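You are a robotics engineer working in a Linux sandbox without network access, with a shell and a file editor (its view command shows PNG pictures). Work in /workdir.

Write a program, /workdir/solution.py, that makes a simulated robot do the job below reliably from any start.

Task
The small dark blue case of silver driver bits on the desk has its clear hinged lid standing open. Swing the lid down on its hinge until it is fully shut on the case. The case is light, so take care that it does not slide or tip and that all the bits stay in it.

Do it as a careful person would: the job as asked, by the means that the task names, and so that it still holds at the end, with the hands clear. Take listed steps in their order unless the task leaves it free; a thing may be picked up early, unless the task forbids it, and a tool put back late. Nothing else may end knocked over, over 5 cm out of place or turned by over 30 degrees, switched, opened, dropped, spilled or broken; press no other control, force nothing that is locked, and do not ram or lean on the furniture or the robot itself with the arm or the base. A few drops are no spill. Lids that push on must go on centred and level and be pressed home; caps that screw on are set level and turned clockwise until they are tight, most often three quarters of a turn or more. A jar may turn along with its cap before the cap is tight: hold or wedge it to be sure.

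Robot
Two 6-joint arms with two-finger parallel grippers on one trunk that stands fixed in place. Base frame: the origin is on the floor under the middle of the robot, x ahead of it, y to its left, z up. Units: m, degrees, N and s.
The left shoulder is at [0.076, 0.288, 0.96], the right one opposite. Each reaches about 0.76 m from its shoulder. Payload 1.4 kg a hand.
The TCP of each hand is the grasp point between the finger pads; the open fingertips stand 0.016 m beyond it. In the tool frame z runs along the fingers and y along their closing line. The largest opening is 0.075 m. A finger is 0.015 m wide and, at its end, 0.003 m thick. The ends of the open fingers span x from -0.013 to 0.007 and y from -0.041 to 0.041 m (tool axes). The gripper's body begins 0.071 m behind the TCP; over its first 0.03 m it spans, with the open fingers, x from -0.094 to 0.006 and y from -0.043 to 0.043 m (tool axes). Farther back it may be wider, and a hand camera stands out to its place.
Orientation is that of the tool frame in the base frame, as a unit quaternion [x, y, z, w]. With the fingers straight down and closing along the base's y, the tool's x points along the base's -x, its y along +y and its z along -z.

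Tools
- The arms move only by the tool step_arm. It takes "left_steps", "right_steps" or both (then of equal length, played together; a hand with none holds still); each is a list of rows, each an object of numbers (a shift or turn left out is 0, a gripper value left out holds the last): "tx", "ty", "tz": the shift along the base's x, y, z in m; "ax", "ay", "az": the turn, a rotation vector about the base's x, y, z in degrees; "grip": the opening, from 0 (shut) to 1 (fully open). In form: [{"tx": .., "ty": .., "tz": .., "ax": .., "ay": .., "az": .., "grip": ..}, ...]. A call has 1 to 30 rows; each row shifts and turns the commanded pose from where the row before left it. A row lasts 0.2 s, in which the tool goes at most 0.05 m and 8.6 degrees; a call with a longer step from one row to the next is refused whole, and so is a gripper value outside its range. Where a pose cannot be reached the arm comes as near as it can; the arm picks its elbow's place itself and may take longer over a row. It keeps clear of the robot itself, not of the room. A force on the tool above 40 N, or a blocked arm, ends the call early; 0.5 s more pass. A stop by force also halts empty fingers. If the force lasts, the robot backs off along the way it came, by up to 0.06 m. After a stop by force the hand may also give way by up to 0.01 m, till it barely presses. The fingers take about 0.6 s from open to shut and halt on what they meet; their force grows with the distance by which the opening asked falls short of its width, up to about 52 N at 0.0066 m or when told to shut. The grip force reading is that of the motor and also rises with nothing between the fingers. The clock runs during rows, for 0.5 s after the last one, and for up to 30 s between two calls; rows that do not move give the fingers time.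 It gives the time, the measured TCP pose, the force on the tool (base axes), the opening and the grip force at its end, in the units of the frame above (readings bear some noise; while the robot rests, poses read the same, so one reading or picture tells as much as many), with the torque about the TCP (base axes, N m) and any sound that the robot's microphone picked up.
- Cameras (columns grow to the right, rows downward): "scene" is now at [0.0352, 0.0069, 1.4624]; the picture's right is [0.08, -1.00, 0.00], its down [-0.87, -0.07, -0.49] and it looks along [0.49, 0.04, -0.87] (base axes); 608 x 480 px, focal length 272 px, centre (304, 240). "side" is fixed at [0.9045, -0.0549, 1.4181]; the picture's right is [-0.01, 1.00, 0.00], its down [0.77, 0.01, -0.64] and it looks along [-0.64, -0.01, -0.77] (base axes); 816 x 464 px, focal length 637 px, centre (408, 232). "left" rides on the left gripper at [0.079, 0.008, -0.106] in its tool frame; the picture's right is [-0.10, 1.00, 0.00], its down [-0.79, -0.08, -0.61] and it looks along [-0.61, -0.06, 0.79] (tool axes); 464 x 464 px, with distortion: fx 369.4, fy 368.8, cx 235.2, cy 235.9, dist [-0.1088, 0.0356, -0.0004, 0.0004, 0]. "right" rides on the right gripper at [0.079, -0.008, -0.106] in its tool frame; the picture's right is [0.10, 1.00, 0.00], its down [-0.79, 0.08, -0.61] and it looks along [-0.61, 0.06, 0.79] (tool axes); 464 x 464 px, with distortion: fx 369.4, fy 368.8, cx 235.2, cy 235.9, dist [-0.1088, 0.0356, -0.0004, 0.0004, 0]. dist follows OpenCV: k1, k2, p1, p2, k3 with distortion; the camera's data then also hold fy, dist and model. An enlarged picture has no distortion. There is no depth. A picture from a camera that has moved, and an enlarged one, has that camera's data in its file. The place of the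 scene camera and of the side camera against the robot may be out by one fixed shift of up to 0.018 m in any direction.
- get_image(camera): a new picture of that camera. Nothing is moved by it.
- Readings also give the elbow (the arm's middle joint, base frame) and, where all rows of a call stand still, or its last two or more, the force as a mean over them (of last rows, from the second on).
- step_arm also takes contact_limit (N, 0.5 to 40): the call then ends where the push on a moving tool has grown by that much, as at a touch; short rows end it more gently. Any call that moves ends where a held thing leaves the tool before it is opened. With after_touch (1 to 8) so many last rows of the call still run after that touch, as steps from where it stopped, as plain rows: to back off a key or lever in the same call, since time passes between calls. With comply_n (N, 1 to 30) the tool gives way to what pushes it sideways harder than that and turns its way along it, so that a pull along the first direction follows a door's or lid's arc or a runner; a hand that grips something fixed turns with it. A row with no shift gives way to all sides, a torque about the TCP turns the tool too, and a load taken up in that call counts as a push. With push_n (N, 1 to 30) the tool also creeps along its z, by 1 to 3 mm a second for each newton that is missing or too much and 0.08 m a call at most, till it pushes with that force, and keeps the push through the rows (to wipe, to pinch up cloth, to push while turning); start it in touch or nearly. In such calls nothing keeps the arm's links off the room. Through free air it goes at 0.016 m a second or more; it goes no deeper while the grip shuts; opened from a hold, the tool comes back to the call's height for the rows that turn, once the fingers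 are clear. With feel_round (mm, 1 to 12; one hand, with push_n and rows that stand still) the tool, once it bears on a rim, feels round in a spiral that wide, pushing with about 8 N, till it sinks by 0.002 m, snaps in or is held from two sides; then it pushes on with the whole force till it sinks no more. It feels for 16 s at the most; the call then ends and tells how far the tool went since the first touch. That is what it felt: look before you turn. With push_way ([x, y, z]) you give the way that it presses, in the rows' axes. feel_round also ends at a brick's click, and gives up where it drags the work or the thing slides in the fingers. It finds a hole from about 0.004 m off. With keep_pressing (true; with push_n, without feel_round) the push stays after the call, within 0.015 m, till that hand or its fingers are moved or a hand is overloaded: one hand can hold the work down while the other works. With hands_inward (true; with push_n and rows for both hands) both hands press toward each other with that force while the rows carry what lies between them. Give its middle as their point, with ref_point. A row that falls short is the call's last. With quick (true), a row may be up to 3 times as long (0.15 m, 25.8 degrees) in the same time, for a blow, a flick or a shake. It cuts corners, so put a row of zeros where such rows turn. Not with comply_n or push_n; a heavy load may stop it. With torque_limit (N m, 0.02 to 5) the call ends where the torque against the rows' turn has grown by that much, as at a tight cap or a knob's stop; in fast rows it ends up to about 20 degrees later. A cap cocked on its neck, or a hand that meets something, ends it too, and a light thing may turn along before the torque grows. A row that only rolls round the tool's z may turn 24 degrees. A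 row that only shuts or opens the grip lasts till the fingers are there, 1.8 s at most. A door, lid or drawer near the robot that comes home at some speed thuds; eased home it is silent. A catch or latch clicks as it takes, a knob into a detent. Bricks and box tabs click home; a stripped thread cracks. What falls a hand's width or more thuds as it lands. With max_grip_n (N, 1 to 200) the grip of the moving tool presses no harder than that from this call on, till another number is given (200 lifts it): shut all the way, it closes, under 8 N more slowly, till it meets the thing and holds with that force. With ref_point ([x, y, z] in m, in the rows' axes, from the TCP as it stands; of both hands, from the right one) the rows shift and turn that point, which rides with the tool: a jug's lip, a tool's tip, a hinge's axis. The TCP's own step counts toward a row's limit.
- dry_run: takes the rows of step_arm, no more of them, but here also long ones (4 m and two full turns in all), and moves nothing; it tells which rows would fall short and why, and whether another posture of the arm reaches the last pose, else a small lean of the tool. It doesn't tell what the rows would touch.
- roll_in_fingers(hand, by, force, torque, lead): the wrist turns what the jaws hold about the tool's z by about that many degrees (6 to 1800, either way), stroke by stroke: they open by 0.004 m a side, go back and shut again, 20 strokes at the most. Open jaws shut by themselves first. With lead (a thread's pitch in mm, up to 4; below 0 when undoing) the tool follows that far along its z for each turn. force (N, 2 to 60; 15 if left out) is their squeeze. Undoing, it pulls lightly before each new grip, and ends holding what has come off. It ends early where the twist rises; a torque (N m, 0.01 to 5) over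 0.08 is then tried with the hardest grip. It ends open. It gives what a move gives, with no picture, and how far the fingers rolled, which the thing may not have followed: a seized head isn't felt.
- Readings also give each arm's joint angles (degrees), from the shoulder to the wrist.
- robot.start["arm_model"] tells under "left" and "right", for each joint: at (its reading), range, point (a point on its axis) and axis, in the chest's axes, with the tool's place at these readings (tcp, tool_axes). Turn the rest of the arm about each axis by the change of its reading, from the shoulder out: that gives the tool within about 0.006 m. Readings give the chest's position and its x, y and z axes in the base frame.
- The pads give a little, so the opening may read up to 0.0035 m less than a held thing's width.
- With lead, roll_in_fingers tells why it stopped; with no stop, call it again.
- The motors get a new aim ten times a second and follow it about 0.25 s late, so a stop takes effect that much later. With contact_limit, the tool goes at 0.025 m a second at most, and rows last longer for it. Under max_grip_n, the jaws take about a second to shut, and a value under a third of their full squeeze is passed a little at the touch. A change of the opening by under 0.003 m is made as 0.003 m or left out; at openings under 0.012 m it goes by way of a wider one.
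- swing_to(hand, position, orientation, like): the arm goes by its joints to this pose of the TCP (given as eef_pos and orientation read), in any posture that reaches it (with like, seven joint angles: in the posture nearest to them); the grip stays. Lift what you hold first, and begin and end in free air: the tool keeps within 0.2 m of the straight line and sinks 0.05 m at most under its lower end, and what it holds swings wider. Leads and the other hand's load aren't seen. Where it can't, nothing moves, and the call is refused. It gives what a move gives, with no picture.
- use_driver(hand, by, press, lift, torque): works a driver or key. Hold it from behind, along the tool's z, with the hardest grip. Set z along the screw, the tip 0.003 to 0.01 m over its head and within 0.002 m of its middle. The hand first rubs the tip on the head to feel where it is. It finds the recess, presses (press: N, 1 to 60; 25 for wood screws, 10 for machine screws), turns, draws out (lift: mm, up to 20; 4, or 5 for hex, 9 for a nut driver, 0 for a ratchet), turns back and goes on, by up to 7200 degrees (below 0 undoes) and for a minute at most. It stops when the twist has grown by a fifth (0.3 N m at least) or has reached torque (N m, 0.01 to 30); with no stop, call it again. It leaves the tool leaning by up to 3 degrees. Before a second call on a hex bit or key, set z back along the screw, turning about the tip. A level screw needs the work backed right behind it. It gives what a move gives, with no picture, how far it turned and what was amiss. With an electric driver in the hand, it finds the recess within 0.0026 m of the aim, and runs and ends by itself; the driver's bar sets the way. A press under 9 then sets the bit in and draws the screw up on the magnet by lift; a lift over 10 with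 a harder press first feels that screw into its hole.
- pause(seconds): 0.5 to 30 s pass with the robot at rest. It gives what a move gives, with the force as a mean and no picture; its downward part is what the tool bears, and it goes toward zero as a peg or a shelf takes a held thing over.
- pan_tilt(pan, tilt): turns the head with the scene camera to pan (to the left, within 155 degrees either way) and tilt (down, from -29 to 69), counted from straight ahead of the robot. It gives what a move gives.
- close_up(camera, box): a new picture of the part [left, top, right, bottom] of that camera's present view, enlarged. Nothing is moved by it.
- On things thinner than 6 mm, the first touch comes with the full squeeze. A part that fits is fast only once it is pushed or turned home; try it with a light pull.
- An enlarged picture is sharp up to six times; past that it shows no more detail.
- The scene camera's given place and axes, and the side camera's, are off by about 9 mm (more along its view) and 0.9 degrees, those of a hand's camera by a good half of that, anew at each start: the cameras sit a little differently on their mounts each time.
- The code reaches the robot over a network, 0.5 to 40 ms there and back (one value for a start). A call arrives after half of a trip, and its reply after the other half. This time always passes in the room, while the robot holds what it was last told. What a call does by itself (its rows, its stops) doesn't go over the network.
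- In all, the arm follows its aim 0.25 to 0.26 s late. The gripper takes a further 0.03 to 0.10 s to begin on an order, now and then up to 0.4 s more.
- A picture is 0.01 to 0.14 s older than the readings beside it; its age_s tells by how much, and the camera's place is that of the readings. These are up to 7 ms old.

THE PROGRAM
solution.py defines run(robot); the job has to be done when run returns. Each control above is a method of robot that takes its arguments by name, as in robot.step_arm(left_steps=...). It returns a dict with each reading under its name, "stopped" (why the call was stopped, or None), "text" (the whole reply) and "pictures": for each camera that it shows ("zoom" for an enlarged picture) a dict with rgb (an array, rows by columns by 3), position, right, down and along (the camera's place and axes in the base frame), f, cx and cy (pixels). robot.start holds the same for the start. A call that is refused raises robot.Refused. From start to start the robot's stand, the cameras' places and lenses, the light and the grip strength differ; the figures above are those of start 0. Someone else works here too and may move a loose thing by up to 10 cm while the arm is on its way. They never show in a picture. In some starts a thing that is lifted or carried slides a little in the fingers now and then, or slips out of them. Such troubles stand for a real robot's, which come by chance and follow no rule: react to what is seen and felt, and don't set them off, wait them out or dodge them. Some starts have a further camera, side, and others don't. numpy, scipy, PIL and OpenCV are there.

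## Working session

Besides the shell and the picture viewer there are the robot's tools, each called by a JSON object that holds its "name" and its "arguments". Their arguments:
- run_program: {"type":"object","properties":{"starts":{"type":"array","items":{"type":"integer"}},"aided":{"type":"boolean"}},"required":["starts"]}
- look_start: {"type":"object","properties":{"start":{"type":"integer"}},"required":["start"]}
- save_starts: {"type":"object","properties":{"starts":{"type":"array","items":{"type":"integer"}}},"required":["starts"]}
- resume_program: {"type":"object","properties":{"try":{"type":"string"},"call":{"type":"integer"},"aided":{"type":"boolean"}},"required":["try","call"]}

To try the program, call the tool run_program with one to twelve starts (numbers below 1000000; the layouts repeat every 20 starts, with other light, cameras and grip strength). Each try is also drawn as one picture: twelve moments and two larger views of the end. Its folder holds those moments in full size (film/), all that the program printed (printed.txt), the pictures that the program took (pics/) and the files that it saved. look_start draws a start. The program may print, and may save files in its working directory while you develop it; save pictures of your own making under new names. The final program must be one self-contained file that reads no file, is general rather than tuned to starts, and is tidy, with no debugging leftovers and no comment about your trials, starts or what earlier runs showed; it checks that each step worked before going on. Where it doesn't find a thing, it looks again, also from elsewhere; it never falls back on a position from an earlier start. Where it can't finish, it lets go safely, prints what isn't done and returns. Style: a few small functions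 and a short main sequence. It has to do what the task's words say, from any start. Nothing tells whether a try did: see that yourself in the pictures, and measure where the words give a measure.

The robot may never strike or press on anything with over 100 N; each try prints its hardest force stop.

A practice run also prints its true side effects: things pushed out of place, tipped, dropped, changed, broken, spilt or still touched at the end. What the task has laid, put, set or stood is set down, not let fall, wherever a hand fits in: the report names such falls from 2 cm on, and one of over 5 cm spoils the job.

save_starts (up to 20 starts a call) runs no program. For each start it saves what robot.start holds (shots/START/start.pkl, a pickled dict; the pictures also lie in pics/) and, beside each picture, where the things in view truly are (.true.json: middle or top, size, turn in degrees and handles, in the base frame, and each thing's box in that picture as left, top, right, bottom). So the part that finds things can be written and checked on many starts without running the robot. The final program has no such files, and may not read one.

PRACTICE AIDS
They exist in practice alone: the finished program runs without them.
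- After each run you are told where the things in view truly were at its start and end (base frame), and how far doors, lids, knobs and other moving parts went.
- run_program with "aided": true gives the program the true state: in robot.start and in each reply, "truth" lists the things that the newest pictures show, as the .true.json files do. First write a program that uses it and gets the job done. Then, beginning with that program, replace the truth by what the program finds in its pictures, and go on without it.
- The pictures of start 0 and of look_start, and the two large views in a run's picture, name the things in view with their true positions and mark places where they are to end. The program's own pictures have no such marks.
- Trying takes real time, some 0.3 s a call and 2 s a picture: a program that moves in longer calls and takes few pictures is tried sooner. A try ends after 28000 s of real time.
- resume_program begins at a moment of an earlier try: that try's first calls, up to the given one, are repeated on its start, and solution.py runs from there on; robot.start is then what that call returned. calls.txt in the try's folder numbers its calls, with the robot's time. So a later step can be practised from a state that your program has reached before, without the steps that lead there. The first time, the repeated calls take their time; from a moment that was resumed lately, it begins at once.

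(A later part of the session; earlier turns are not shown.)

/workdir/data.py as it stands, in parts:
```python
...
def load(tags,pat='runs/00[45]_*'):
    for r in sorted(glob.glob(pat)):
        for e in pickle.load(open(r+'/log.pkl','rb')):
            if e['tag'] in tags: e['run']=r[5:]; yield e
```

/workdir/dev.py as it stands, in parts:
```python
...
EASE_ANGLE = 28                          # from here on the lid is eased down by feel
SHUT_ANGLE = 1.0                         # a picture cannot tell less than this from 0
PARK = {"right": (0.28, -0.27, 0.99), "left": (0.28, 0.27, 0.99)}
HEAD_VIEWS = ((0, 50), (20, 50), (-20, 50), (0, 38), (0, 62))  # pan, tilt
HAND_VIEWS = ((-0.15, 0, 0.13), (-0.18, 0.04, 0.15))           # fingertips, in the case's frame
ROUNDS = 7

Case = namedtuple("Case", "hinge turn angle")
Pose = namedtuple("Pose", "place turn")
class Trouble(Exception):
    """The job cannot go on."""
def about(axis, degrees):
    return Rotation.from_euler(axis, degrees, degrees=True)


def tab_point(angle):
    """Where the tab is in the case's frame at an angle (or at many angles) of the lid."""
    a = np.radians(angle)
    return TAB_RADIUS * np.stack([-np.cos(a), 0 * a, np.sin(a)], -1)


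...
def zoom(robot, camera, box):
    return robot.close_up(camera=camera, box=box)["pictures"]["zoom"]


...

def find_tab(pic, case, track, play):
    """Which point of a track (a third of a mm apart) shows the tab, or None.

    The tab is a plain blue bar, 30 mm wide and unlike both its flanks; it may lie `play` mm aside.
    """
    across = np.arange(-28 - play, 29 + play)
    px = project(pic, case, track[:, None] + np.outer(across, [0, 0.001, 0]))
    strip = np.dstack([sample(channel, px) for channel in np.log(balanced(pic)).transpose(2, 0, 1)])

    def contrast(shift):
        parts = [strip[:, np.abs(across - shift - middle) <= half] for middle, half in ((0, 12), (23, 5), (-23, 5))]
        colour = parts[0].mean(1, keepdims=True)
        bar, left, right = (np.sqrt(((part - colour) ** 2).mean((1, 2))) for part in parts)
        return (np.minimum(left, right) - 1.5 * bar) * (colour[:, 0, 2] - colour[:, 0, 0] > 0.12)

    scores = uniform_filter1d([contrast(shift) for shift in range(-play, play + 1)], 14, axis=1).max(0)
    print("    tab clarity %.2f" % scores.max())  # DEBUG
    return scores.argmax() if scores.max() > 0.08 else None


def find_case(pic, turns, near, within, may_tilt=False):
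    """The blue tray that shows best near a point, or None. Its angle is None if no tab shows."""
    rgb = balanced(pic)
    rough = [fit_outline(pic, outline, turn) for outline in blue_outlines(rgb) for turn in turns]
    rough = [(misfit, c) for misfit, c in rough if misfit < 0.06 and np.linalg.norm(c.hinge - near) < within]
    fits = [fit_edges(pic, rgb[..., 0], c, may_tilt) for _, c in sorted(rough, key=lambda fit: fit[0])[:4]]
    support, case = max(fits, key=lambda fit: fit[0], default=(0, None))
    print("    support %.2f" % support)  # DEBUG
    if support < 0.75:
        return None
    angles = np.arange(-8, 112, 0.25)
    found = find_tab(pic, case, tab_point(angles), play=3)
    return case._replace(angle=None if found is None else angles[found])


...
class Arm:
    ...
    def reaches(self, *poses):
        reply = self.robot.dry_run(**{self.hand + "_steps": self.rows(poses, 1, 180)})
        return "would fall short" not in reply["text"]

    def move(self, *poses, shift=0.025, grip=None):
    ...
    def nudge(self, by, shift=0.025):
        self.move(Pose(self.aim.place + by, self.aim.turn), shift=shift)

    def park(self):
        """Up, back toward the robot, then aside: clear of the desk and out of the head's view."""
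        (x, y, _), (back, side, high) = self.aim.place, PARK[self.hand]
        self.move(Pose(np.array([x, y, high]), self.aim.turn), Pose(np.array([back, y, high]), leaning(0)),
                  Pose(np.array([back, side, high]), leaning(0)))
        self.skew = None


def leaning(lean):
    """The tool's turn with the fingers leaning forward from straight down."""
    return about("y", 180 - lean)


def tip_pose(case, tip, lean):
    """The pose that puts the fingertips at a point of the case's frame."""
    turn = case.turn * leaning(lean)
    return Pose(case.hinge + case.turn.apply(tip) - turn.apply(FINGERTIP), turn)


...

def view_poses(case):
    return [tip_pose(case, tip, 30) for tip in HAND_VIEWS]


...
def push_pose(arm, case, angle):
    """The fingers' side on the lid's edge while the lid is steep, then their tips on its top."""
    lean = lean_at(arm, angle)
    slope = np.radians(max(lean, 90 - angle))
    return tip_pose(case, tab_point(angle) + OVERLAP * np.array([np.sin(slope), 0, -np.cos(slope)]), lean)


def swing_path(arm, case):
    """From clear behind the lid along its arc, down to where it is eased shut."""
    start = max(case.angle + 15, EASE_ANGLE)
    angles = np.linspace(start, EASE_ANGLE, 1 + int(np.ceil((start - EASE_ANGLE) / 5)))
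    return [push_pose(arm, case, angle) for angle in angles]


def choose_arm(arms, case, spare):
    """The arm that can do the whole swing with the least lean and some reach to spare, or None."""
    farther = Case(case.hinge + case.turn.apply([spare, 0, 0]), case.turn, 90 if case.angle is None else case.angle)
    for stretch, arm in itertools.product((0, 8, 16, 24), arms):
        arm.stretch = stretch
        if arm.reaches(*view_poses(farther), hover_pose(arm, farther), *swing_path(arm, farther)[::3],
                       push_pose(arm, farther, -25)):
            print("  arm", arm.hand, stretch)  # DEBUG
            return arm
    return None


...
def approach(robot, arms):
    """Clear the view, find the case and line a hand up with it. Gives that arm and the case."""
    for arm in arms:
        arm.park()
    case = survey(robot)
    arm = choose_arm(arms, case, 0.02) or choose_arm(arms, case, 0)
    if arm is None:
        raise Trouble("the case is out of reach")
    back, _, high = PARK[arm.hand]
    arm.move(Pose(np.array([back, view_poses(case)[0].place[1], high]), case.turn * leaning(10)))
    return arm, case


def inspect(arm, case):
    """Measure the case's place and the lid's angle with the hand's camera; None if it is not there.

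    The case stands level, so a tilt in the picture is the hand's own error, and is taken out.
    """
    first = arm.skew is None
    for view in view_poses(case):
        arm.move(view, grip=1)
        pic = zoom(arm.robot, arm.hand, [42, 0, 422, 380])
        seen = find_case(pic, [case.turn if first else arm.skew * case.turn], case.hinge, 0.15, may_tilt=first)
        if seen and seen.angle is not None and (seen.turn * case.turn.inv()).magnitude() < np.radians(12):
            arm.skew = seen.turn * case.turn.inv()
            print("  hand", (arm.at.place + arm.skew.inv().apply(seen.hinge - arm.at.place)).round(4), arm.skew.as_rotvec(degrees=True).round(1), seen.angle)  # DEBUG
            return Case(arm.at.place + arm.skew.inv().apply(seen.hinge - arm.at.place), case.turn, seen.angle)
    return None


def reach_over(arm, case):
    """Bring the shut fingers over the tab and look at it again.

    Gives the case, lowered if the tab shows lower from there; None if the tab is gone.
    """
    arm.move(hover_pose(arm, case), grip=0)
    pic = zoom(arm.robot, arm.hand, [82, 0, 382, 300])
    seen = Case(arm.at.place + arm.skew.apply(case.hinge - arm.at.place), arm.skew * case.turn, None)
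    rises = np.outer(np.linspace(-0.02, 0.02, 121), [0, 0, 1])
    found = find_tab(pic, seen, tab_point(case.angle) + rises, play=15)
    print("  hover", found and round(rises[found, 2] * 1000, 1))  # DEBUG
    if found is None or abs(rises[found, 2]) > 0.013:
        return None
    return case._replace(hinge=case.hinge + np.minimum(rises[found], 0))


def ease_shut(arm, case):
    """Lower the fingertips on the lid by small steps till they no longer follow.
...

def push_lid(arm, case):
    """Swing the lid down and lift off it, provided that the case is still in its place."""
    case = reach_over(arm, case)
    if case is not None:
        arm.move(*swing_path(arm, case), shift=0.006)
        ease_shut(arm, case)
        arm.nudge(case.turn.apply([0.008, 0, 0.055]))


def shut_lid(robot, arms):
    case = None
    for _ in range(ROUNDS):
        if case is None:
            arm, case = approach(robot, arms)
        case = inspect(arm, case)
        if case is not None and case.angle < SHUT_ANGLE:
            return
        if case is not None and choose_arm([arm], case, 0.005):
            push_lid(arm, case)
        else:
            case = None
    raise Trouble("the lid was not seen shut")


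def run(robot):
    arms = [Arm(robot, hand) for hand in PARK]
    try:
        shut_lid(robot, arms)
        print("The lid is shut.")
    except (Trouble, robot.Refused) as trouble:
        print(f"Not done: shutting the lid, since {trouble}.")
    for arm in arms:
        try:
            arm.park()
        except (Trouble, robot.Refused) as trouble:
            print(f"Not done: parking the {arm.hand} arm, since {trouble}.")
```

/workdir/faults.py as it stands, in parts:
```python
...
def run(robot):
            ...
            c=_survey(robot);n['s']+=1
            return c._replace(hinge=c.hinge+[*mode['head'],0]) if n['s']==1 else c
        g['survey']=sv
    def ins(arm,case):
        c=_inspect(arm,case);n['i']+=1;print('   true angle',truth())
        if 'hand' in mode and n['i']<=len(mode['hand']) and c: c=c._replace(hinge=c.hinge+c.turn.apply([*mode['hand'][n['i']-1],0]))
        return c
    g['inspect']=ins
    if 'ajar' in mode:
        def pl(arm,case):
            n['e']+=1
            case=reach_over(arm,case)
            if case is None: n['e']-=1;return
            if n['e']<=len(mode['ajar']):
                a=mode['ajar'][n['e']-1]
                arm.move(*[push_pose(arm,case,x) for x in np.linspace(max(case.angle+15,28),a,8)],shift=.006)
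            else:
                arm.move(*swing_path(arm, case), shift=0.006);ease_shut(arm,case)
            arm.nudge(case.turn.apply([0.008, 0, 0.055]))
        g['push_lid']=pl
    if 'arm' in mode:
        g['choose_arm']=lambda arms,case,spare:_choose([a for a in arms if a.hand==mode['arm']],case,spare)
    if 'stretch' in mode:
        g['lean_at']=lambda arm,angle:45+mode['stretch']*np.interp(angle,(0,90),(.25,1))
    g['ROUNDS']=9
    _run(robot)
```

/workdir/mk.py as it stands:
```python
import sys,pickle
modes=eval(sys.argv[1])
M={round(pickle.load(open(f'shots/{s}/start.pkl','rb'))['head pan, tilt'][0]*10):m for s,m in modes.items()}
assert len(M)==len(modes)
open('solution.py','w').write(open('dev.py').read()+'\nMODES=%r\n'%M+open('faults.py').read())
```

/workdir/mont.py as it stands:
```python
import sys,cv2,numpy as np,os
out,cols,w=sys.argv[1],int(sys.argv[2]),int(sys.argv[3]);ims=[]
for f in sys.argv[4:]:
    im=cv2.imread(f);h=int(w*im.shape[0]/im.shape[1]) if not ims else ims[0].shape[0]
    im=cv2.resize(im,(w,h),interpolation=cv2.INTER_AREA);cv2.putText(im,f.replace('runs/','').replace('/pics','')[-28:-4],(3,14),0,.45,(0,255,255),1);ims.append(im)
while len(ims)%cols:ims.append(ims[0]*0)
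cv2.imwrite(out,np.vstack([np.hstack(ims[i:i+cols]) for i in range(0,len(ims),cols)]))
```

{"name": "run_program", "arguments": {"starts": [9,14,15], "aided": true}}

```text
start 9: the program ran to its end; ended at 44 s after 36 calls; force stops 0; side effects: none; picture: runs/009_start9/film.png
truly, at the start (base frame, m): driver bit case lid middle [0.581, 0.038, 0.808], turned to 75.0 degrees (shut 0.0, open 100.0); heat shrink sleeve middle [0.495, 0.233, 0.752], turned -88.0 degrees; heat shrink sleeve middle [0.503, 0.163, 0.752], turned -114.0 degrees; heat shrink sleeve middle [0.515, 0.236, 0.752], turned -92.0 degrees; purple cordless drill chuck middle [0.498, -0.287, 0.943], turned to -0.0 degrees (shut 0.0, open 360.0); heat shrink sleeve middle [0.523, 0.166, 0.752], turned -118.0 degrees; heat shrink sleeve middle [0.535, 0.239, 0.752], turned -96.0 degrees; heat shrink sleeve middle [0.543, 0.169, 0.752], turned -122.0 degrees; heat shrink sleeve middle [0.555, 0.242, 0.752], turned -100.0 degrees; heat shrink sleeve middle [0.563, 0.172, 0.752], turned -126.0 degrees; black test lead middle [0.572, 0.197, 0.752]; heat shrink sleeve middle [0.575, 0.245, 0.752], turned -104.0 degrees; size one driver bit middle [0.541, 0.079, 0.756], turned 13.0 degrees; size two driver bit middle [0.546, 0.069, 0.756], turned 14.0 degrees; size three driver bit middle [0.55, 0.059, 0.756], turned 15.0 degrees; size four driver bit middle [0.549, 0.047, 0.756], turned 13.0 degrees
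truly, at the end (base frame, m): driver bit case lid middle [0.554, 0.032, 0.772], turned to -0.0 degrees (shut 0.0, open 100.0); purple cordless drill chuck middle [0.498, -0.287, 0.943], turned to -0.0 degrees (shut 0.0, open 360.0); purple cordless drill trigger middle [0.504, -0.354, 0.901], slid to -0.0 (shut 0.0, open 0.008); purple cordless drill middle [0.505, -0.372, 0.883], turned -175.0 degrees; heat shrink sleeve middle [0.495, 0.233, 0.752], turned -88.0 degrees; drill battery pack middle [0.505, -0.369, 0.772], turned -175.0 degrees; heat shrink sleeve middle [0.515, 0.236, 0.752], turned -92.0 degrees; heat shrink sleeve middle [0.503, 0.163, 0.752], turned -114.0 degrees; heat shrink sleeve middle [0.535, 0.239, 0.752], turned -96.0 degrees; heat shrink sleeve middle [0.523, 0.166, 0.752], turned -118.0 degrees; black storage tote middle [0.55, 0.445, 0.835], turned -177.0 degrees; heat shrink sleeve middle [0.555, 0.242, 0.752], turned -100.0 degrees; heat shrink sleeve middle [0.543, 0.169, 0.752], turned -122.0 degrees; black tape roll middle [0.564, -0.186, 0.765], turned 180.0 degrees; heat shrink sleeve middle [0.575, 0.245, 0.752], turned -104.0 degrees; heat shrink sleeve middle [0.563, 0.172, 0.752], turned -126.0 degrees
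truly, parts that move: driver bit case lid turns from 0 (shut) to 100 (open) degrees: 75 at the start, -0 to 75 on the way, -0 at the end; purple cordless drill chuck turns from 0 (shut) to 360 (open) degrees: -0 at the start, -0 to -0 on the way, -0 at the end; purple cordless drill trigger slides from 0 (shut) to 8 (open) mm: -0 at the start, -0 to -0 on the way, -0 at the end
MODE 38 {'hand': [(0.035, 0), (0, 0.04), (-0.03, 0)]}
    support 1.00
    tab clarity 0.55
  head [0.5975 0.037  0.7637] [ 0.   0.  13.7] 75.25
  arm left 0
    support 1.00
    tab clarity 1.24
  hand [0.5935 0.0356 0.773 ] [ 0.9  1.9 -0.4] 74.5
   true angle 75.0
  arm left 0
    tab clarity 0.00
  hover None
    support 1.00
    tab clarity 1.26
  hand [0.5896 0.0356 0.7716] [ 0.9  1.9 -0.7] 74.75
   true angle 75.0
  arm left 0
    tab clarity 0.13
  hover -9.0
  ease [-2, 0, 3, 5, 7, 7, 8, 10, 13] tip 7.6
    support 1.00
    tab clarity 0.26
  hand [0.5884 0.0358 0.7729] [ 0.9  1.9 -0.8] 0.25
   true angle -0.0
The lid is shut.

start 14: the program ran to its end; ended at 60 s after 59 calls; force stops 0; side effects: none; picture: runs/009_start14/film.png
truly, at the start (base frame, m): driver bit case lid middle [0.631, -0.012, 0.808], turned to 75.0 degrees (shut 0.0, open 100.0); purple cordless drill chuck middle [0.548, -0.337, 0.943], turned to -0.0 degrees (shut 0.0, open 360.0); purple cordless drill trigger middle [0.554, -0.404, 0.901], slid to -0.0 (shut 0.0, open 0.008); purple cordless drill middle [0.555, -0.422, 0.883], turned -175.0 degrees; black tape roll middle [0.614, -0.236, 0.765], turned 180.0 degrees; heat shrink sleeve middle [0.545, 0.183, 0.752], turned -88.0 degrees; heat shrink sleeve middle [0.553, 0.113, 0.752], turned -114.0 degrees; heat shrink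 sleeve middle [0.565, 0.186, 0.752], turned -92.0 degrees; heat shrink sleeve middle [0.573, 0.116, 0.752], turned -118.0 degrees; drill battery pack middle [0.555, -0.419, 0.772], turned -175.0 degrees; size ten driver bit middle [0.615, -0.066, 0.756], turned 13.0 degrees; heat shrink sleeve middle [0.585, 0.189, 0.752], turned -96.0 degrees; heat shrink sleeve middle [0.593, 0.119, 0.752], turned -122.0 degrees; size nine driver bit middle [0.616, -0.055, 0.756], turned 15.0 degrees; size eight driver bit middle [0.612, -0.045, 0.756], turned 14.0 degrees; size seven driver bit middle [0.607, -0.035, 0.756], turned 13.0 degrees
truly, at the end (base frame, m): driver bit case lid middle [0.606, -0.017, 0.772], turned to -0.0 degrees (shut 0.0, open 100.0); purple cordless drill chuck middle [0.548, -0.337, 0.943], turned to -0.0 degrees (shut 0.0, open 360.0); purple cordless drill trigger middle [0.554, -0.404, 0.901], slid to -0.0 (shut 0.0, open 0.008); purple cordless drill middle [0.555, -0.422, 0.883], turned -175.0 degrees; heat shrink sleeve middle [0.545, 0.183, 0.752], turned -88.0 degrees; drill battery pack middle [0.555, -0.419, 0.772], turned -175.0 degrees; heat shrink sleeve middle [0.565, 0.186, 0.752], turned -92.0 degrees; black storage tote middle [0.6, 0.395, 0.835], turned -177.0 degrees; heat shrink sleeve middle [0.585, 0.189, 0.752], turned -96.0 degrees; heat shrink sleeve middle [0.553, 0.113, 0.752], turned -114.0 degrees; black tape roll middle [0.614, -0.236, 0.765], turned 180.0 degrees; heat shrink sleeve middle [0.573, 0.116, 0.752], turned -118.0 degrees; steel drive cage middle [0.6, 0.395, 0.774], turned -175.0 degrees; heat shrink sleeve middle [0.605, 0.192, 0.752], turned -100.0 degrees; heat shrink sleeve middle [0.593, 0.119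, 0.752], turned -122.0 degrees; telephone four key middle [0.552, 0.592, 1.059], slid to -0.0 (shut 0.0, open 0.003)
truly, parts that move: driver bit case lid turns from 0 (shut) to 100 (open) degrees: 75 at the start, -0 to 75 on the way, -0 at the end; purple cordless drill chuck turns from 0 (shut) to 360 (open) degrees: -0 at the start, -0 to -0 on the way, -0 at the end; purple cordless drill trigger slides from 0 (shut) to 8 (open) mm: -0 at the start, -0 to -0 on the way, -0 at the end; telephone star key slides from 0 (shut) to 3 (open) mm: -0 at the start, -0 to -0 on the way, -0 at the end; keyboard next camera key slides from 0 (shut) to 3 (open) mm: -0 at the start, -0 to -0 on the way, -0 at the end; keyboard play back key slides from 0 (shut) to 3 (open) mm: -0 at the start, -0 to -0 on the way, -0 at the end; keyboard export key slides from 0 (shut) to 3 (open) mm: -0 at the start, -0 to -0 on the way, -0 at the end; purple cordless drill direction switch turns from -20 (shut) to 20 (open) degrees: 20 at the start, 20 to 20 on the way, 20 at the end
MODE 144 {'hand': [(-0.08, 0.02), (0.02, -0.06), (0.05, 0.05), (-0.02, 0)]}
    support 1.00
    tab clarity 0.64
  head [ 0.6386 -0.0153  0.7548] [ 0.  0. 14.] 76.5
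  arm right 8
    support 1.00
    tab clarity 1.34
  hand [ 0.6422 -0.0065  0.7861] [ 3.5  0.7 -1. ] 74.5
   true angle 75.0
  arm right 0
    tab clarity 0.03
  hover None
    support 1.00
    tab clarity 1.06
  hand [ 6.402e-01 -4.000e-04  7.853e-01] [ 3.5  0.7 -1. ] 75.5
   true angle 75.0
  arm right 8
    tab clarity 0.02
  hover None
    support 1.00
    tab clarity 0.82
  hand [ 0.643  -0.0055  0.7871] [ 3.5  0.7 -0.6] 74.5
   true angle 75.0
  arm right 24
    tab clarity 0.23
  hover 20.0
    support 0.91
    tab clarity 1.18
  hand [0.6497 0.0041 0.7981] [ 3.5  0.7 -1.2] 73.5
   true angle 75.0
  arm right 0
    tab clarity 1.20
  hover -10.0
  heard thud
  ease [-10, -8, -7, -8, -5, -4, -3, -3, -1, 2, 4, 6, 8, 11, 14] tip -9.2
    support 0.99
    tab clarity 0.29
  hand [ 0.6416 -0.0033  0.7888] [ 3.5  0.7 -1. ] 0.0
   true angle -0.0
The lid is shut.

start 15: the program ran to its end; ended at 184 s after 170 calls; force stops 0; side effects: none; picture: runs/009_start15/film.png
truly, at the start (base frame, m): driver bit case lid middle [0.581, -0.012, 0.808], turned to 75.0 degrees (shut 0.0, open 100.0); purple cordless drill chuck middle [0.498, -0.337, 0.943], turned to -0.0 degrees (shut 0.0, open 360.0); heat shrink sleeve middle [0.503, 0.113, 0.752], turned -114.0 degrees; heat shrink sleeve middle [0.495, 0.183, 0.752], turned -88.0 degrees; heat shrink sleeve middle [0.523, 0.116, 0.752], turned -118.0 degrees; heat shrink sleeve middle [0.515, 0.186, 0.752], turned -92.0 degrees; heat shrink sleeve middle [0.543, 0.119, 0.752], turned -122.0 degrees; size one driver bit middle [0.541, 0.029, 0.756], turned 13.0 degrees; heat shrink sleeve middle [0.535, 0.189, 0.752], turned -96.0 degrees; size two driver bit middle [0.546, 0.019,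 0.756], turned 14.0 degrees; size ten driver bit middle [0.565, -0.066, 0.756], turned 13.0 degrees; size seven driver bit middle [0.557, -0.035, 0.756], turned 13.0 degrees; size eight driver bit middle [0.562, -0.045, 0.756], turned 14.0 degrees; size nine driver bit middle [0.566, -0.055, 0.756], turned 15.0 degrees; black tape roll middle [0.564, -0.236, 0.765], turned 180.0 degrees; size five driver bit middle [0.554, -0.013, 0.756], turned 14.0 degrees
truly, at the end (base frame, m): driver bit case lid middle [0.557, -0.017, 0.772], turned to -0.0 degrees (shut 0.0, open 100.0); purple cordless drill chuck middle [0.498, -0.337, 0.943], turned to -0.0 degrees (shut 0.0, open 360.0); purple cordless drill trigger middle [0.504, -0.404, 0.901], slid to -0.0 (shut 0.0, open 0.008); purple cordless drill middle [0.505, -0.422, 0.883], turned -175.0 degrees; heat shrink sleeve middle [0.495, 0.183, 0.752], turned -88.0 degrees; drill battery pack middle [0.505, -0.419, 0.772], turned -175.0 degrees; black storage tote middle [0.55, 0.395, 0.835], turned -177.0 degrees; heat shrink sleeve middle [0.515, 0.186, 0.752], turned -92.0 degrees; heat shrink sleeve middle [0.535, 0.189, 0.752], turned -96.0 degrees; black tape roll middle [0.564, -0.236, 0.765], turned 180.0 degrees; heat shrink sleeve middle [0.503, 0.113, 0.752], turned -114.0 degrees; heat shrink sleeve middle [0.555, 0.192, 0.752], turned -100.0 degrees; heat shrink sleeve middle [0.523, 0.116, 0.752], turned -118.0 degrees; steel drive cage middle [0.55, 0.395, 0.774], turned -175.0 degrees; heat shrink sleeve middle [0.543, 0.119, 0.752], turned -122.0 degrees; heat shrink sleeve middle [0.575, 0.195, 0.752], turned -104.0 degrees
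truly, parts that move: driver bit case lid turns from 0 (shut) to 100 (open) degrees: 75 at the start, -0 to 75 on the way, -0 at the end; purple cordless drill chuck turns from 0 (shut) to 360 (open) degrees: -0 at the start, -0 to -0 on the way, -0 at the end; keyboard next camera key slides from 0 (shut) to 3 (open) mm: -0 at the start, -0 to -0 on the way, -0 at the end; purple cordless drill trigger slides from 0 (shut) to 8 (open) mm: -0 at the start, -0 to -0 on the way, -0 at the end
MODE -143 {'head': (-0.05, -0.08)}
    support 1.00
    tab clarity 0.56
  head [ 0.6234 -0.0303  0.7449] [ 0.   0.  15.6] 76.25
  arm right 0
    support 0.85
    tab clarity 0.12
  hand [ 0.6059 -0.0149  0.7564] [ 4.8 -0.7  4. ] 85.0
   true angle 75.0
  arm right 0
    tab clarity 0.93
  hover -0.3
  heard thud
  ease [0, 2, 5, 8, 11, 14] tip 17.6
    support 0.75
    tab clarity 0.25
  hand [ 0.5909 -0.0147  0.7719] [ 4.8 -0.8  2.4] 1.25
   true angle -0.0
  arm right 0
    tab clarity 0.10
  hover -3.0
  ease [5, 8, 8, 7, 8, 8, 8, 8, 10, 13] tip 4.7
    support 0.81
    tab clarity 0.28
  hand [ 0.5899 -0.0151  0.7729] [ 4.8 -0.8  1.9] 1.75
   true angle -0.0
  arm right 0
    tab clarity 0.15
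  hover -3.7
  ease [5, 6, 6, 7, 7, 7, 7, 7, 10, 13] tip 4.2
    support 0.75
    tab clarity 0.26
  hand [ 0.5886 -0.0145  0.773 ] [ 4.8 -0.8  1.3] 1.75
   true angle -0.0
  arm right 0
    tab clarity 0.14
  hover -3.3
  ease [5, 7, 8, 8, 8, 8, 7, 7, 9, 12] tip 3.7
    support 0.76
    tab clarity 0.26
  hand [ 0.5898 -0.0145  0.773 ] [ 4.8 -0.8  1.7] 1.75
   true angle -0.0
  arm right 0
    tab clarity 0.19
  hover -3.3
  ease [6, 7, 9, 7, 8, 8, 8, 8, 9, 12, 15] tip 3.9
    support 0.78
    tab clarity 0.28
  hand [ 0.591  -0.0143  0.7723] [ 4.8 -0.8  1.7] 1.5
   true angle -0.0
  arm right 0
    tab clarity 0.14
  hover -3.3
  ease [5, 8, 7, 8, 8, 8, 7, 7, 10, 13] tip 4.2
    support 0.79
    tab clarity 0.28
  hand [ 0.5911 -0.0137  0.7726] [ 4.8 -0.8  1.6] 1.75
   true angle -0.0
  arm right 0
    tab clarity 0.15
  hover -3.3
  ease [7, 7, 7, 8, 8, 9, 8, 9, 10, 12, 15] tip 3.7
    support 0.80
    tab clarity 0.27
  hand [ 0.5909 -0.0139  0.7729] [ 4.8 -0.8  1.8] 1.75
   true angle -0.0
  arm right 0
    tab clarity 0.16
  hover -3.0
  ease [6, 8, 8, 9, 8, 8, 7, 8, 9, 12, 15] tip 3.4
    support 0.79
    tab clarity 0.29
  hand [ 0.5913 -0.0138  0.7728] [ 4.8 -0.8  1.8] 1.5
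   true angle -0.0
  arm right 0
    tab clarity 0.15
  hover -3.3
  ease [5, 8, 7, 8, 8, 8, 7, 7, 10, 12] tip 4.1
Not done: shutting the lid, since the lid was not seen shut.
```

```bash
cd /workdir && cat > t12.py <<'E'
import types,numpy as np,glob,json,cv2
np.set_printoptions(precision=1,suppress=True,linewidth=200,floatmode='fixed')
s=open('dev.py').read()
m=types.ModuleType('m');exec(s,m.__dict__);OUT=[];m.print=lambda *a:OUT.append(' '.join(map(str,a)).strip())
def rd(f):
    p={k:np.array(v) if isinstance(v,list) else v for k,v in json.load(open(f[:-3]+'json')).items()};p['rgb']=cv2.imread(f)[...,::-1].copy();return p
for r in sorted(glob.glob('runs/00[6789]_*')):
    line=r[5:]
    P=[rd(f) for f in sorted(glob.glob(r+'/pics/*_zoom.png'))]
    P=[p for p in P if 440<p['f']<470]
    for p in (P if r.endswith(('_start10','09_start15')) else (P[0],P[-1])):
        OUT.clear();c=m.find_case(p,[m.about('z',14)],[.6,0,.77],.2,True)
        line+=' | %s %s %s'%(OUT[0][8:],c and c.angle,c and (c.turn*m.about('z',-14)).as_rotvec(degrees=True))
    print(line)
E
python3 t12.py; python3 - <<'E'
import glob,subprocess
z=lambda r:sorted(glob.glob(f'/workdir/runs/009_start{r}/pics/*_zoom.png'))
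subprocess.run(['python3','/workdir/mont.py','/workdir/b.png','3','400',z(15)[1],z(15)[3],z(9)[4]])
E
```

```text
Traceback (most recent call last):
  File "/workdir/t12.py", line 11, in <module>
    for p in (P if r.endswith(('_start10','09_start15')) else (P[0],P[-1])):
                                                               ~^^^
IndexError: list index out of range
```

View /workdir/b.png

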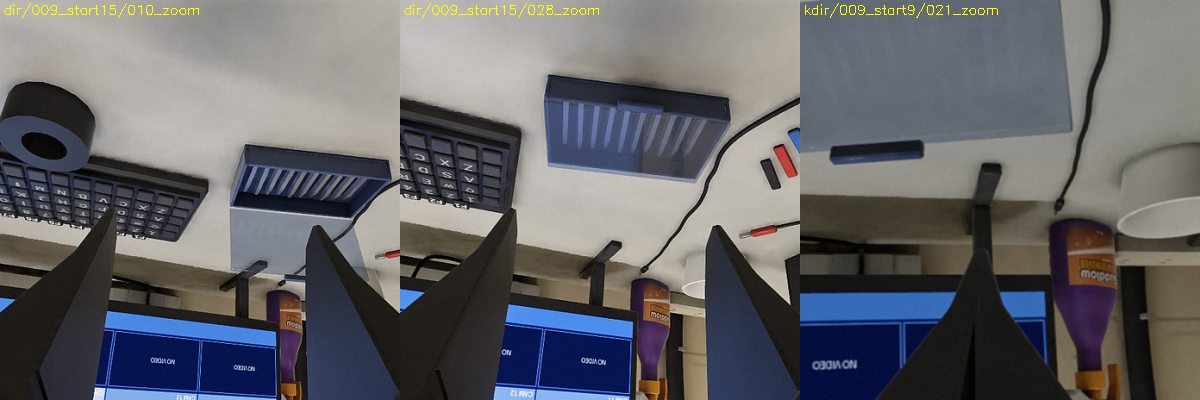

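```bash
cd /workdir && cat runs/007_start22/pics/009_zoom.json; echo; sed -i "s/440<p\['f'\]<470/400<p['f']<480/" t12.py && python3 t12.py
```

```text
{"position": [0.3487, -0.0931, 0.9396], "right": [-0.3338, 0.9416, -0.0446], "down": [0.3516, 0.1683, 0.9209], "along": [0.8746, 0.2917, -0.3872], "f": 423.2, "cx": 236.3, "cy": 289.7, "age_s": 0.023}
006_start20 | 1.00 74.75 [ 2.9  1.1 -1.5] | 1.00 -0.25 [ 3.1  1.7 -1.2]
006_start21 | 1.00 75.0 [0.8 1.3 1.1] | 1.00 -0.25 [1.1 1.9 1.5]
007_start22 | 1.00 74.5 [ 2.0  2.9 -2.3] | 1.00 -0.25 [ 2.2  3.0 -2.3]
007_start23 | 1.00 74.5 [ 0.9 -0.8 -1.9] | 1.00 -0.75 [ 1.1 -0.5 -1.8]
007_start25 | 1.00 75.0 [ 3.3 -1.9 -0.3] | 1.00 -0.75 [ 3.4 -1.7 -0.3]
007_start27 | 1.00 74.75 [ 1.7 -1.3 -1.0] | 1.00 -0.75 [ 2.2 -1.1 -0.9]
008_start10 | 1.00 74.5 [ 2.8 -1.2 -2.3] | 1.00 50.25 [ 2.9 -1.1 -1.8] | 0.97 24.5 [ 2.9 -2.0 -2.0] | 0.94 24.5 [ 2.9 -1.8 -2.0] | 1.00 14.75 [ 3.0 -2.0 -2.1] | 0.89 6.75 [ 2.4 -1.3 -2.4] | 1.00 -0.5 [ 2.9 -1.0 -2.0]
008_start12 | 1.00 74.75 [-1.7  0.6 -0.1] | 0.99 -0.25 [-1.9  0.8 -0.6]
008_start13 | 1.00 74.5 [ 2.5  1.9 -2.0] | 1.00 -0.25 [ 2.7  2.3 -1.7]
008_start6 | 0.75 None [-3.3  1.4 -0.1] | 1.00 0.0 [-1.9  1.8  1.1]
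008_start9 | 1.00 74.75 [ 1.1  2.1 -0.9] | 0.99 -0.5 [ 0.9  2.5 -1.0]
009_start14 | 1.00 74.5 [ 3.5  0.7 -0.9] | 1.00 -0.25 [ 3.5  1.0 -1.0]
009_start15 | 0.85 85.0 [ 4.8 -0.8  5.6] | 0.99 -0.5 [0.0 0.9 0.1] | 1.00 -0.25 [0.3 1.2 0.5] | 1.00 0.25 [0.5 1.1 0.4] | 1.00 0.0 [0.3 1.3 0.4] | 1.00 0.0 [0.5 1.0 0.6] | 1.00 0.0 [0.4 1.0 0.5] | 0.99 0.0 [0.5 1.1 0.7] | 1.00 0.0 [0.5 1.0 0.7]
009_start9 | 1.00 74.5 [ 0.9  1.9 -0.7] | 1.00 0.0 [ 0.8  2.3 -1.1]
```

```bash
cd /workdir && python3 - <<'E'
s=open('dev.py').read()
def rep(a,b):
    global s
    assert s.count(a)==1,(s.count(a),a)
    s=s.replace(a,b)
rep("SHUT_ANGLE = 1.0 ","SHUT_ANGLE = 0.8 ")
rep('''HEAD_VIEWS = ((0, 50), (20, 50), (-20, 50), (0, 38), (0, 62))  # pan, tilt
HAND_VIEWS = ((-0.15, 0, 0.13), (-0.18, 0.04, 0.15))           # fingertips, in the case's frame
''','''HEAD_VIEWS = ((0, 50), (20, 50), (-20, 50), (0, 38), (0, 62))           # pan, tilt
HAND_VIEWS = ((-0.15, 0, 0.13), (-0.15, 0, 0.12), (-0.18, 0.02, 0.15))  # fingertips, in the case's frame
VIEW_LEAN = 30
''')
rep('''def tab_point(angle):''','''def apart(a, b):
    return np.linalg.norm(a.hinge - b.hinge)


def tab_point(angle):''')
rep("def find_tab(pic, case, track, play):","def find_tab(pic, case, track, play=3, clarity=0.08):")
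rep("scores.max() > 0.08 else","scores.max() > clarity else")
rep("tab_point(angles), play=3)","tab_point(angles))")
rep('''        """Up, back toward the robot, then aside: clear of the desk and out of the head's view."""
        (x, y, _), (back, side, high) = self.aim.place, PARK[self.hand]
        self.move(Pose(np.array([x, y, high]), self.aim.turn), Pose(np.array([back, y, high]), leaning(0)),
                  Pose(np.array([back, side, high]), leaning(0)))
        self.skew = None
''','''        """Up and back toward the robot, then aside: clear of the desk and out of the head's view."""
        back, side, high = PARK[self.hand]
        self.move(*(Pose(np.array([back, y, high]), leaning(0)) for y in (self.aim.place[1], side)))
''')
rep('''def view_poses(case):
    return [tip_pose(case, tip, 30) for tip in HAND_VIEWS]
''','''def view_pose(case, tip=HAND_VIEWS[0]):
    return tip_pose(case, tip, VIEW_LEAN)
''')
rep("arm.reaches(*view_poses(farther), hover","arm.reaches(view_pose(farther), hover")
rep("view_poses(case)[0].place[1]","view_pose(case).place[1]")
a=s.index('def inspect(');b=s.index('def reach_over(')
s=s[:a]+'''def measure(arm, case):
    """The case as the hand's camera sees it near its expected place, or None.

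    The case stands level, so a tilt in the picture is the hand's own error, and is taken out.
    """
    pic = zoom(arm.robot, arm.hand, [42, 0, 422, 380])
    seen = find_case(pic, [case.turn], case.hinge, 0.15, may_tilt=True)
    if seen is None or (seen.turn * case.turn.inv()).magnitude() > np.radians(12):
        return None
    arm.skew = seen.turn * case.turn.inv()
    print("  hand", (arm.at.place + arm.skew.inv().apply(seen.hinge - arm.at.place)).round(4), arm.skew.as_rotvec(degrees=True).round(1), seen.angle)  # DEBUG
    return Case(arm.at.place + arm.skew.inv().apply(seen.hinge - arm.at.place), case.turn, seen.angle)


def inspect(arm, case):
    """Look from before the case till it shows with its tab, well centred between the open fingers."""
    for tip in HAND_VIEWS:
        if arm.reaches(view_pose(case, tip)):
            arm.move(view_pose(case, tip), grip=1)
            seen = measure(arm, case)
            if seen and seen.angle is not None and apart(seen, case) < 0.025:
                return seen
            case = seen or case
    return None


'''+s[b:]
rep("tab_point(case.angle) + rises, play=15)","tab_point(case.angle) + rises, play=15, clarity=0.25 if case.angle > 60 else 0.08)")
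a=s.index('def push_lid(');b=s.index('def run(')
s=s[:a]+'''def push_lid(arm, case):
    """Swing the lid down, ease it shut and lift off it."""
    try:
        arm.move(*swing_path(arm, case), shift=0.006)
        ease_shut(arm, case)
    finally:
        arm.nudge(case.turn.apply([0.008, 0, 0.055]))


def shut_lid(robot, arms):
    """Look and push in turn till the lid shows shut. Gives how far the case slid in the last push."""
    case = pushed = None
    for _ in range(ROUNDS):
        if case is None:
            arm, case = approach(robot, arms)
        case = inspect(arm, case)
        if case and case.angle < SHUT_ANGLE:
            return apart(case, pushed or case)
        if not (case and choose_arm([arm], case, 0.005)):
            case = None
        elif checked := reach_over(arm, case):
            push_lid(arm, checked)
            pushed = case
    raise Trouble("the lid was not seen shut")


'''+s[b:]
rep('''        shut_lid(robot, arms)
        print("The lid is shut.")
''','''        slid = shut_lid(robot, arms)
        print("The lid is shut." if slid < 0.02 else f"The lid is shut, but the case slid by {slid:.2f} m.")
''')
open('dev.py','w').write(s)
f=open('faults.py').read()
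a=f.index("    if 'ajar' in mode:");b=f.index("    if 'arm' in mode:")
f=f[:a]+'''    if 'ajar' in mode:
        _push=push_lid
        def pl(arm,case):
            n['e']+=1
            if n['e']>len(mode['ajar']): return _push(arm,case)
            arm.move(*[push_pose(arm,case,x) for x in np.linspace(max(case.angle+15,28),mode['ajar'][n['e']-1],8)],shift=.006)
            arm.nudge(case.turn.apply([0.008, 0, 0.055]))
        g['push_lid']=pl
    if 'blind' in mode:
        g['find_case']=lambda *a,**k:None
'''+f[b:]
open('faults.py','w').write(f)
E
python3 mk.py "{15:{'head':(-0.05,-0.08)},16:{'head':(0.02,0.09),'hand':[(0,0.04)]},17:{'ajar':[20,3,-1,-4]},18:{'blind':1}}"
```

```text
(no output)
```

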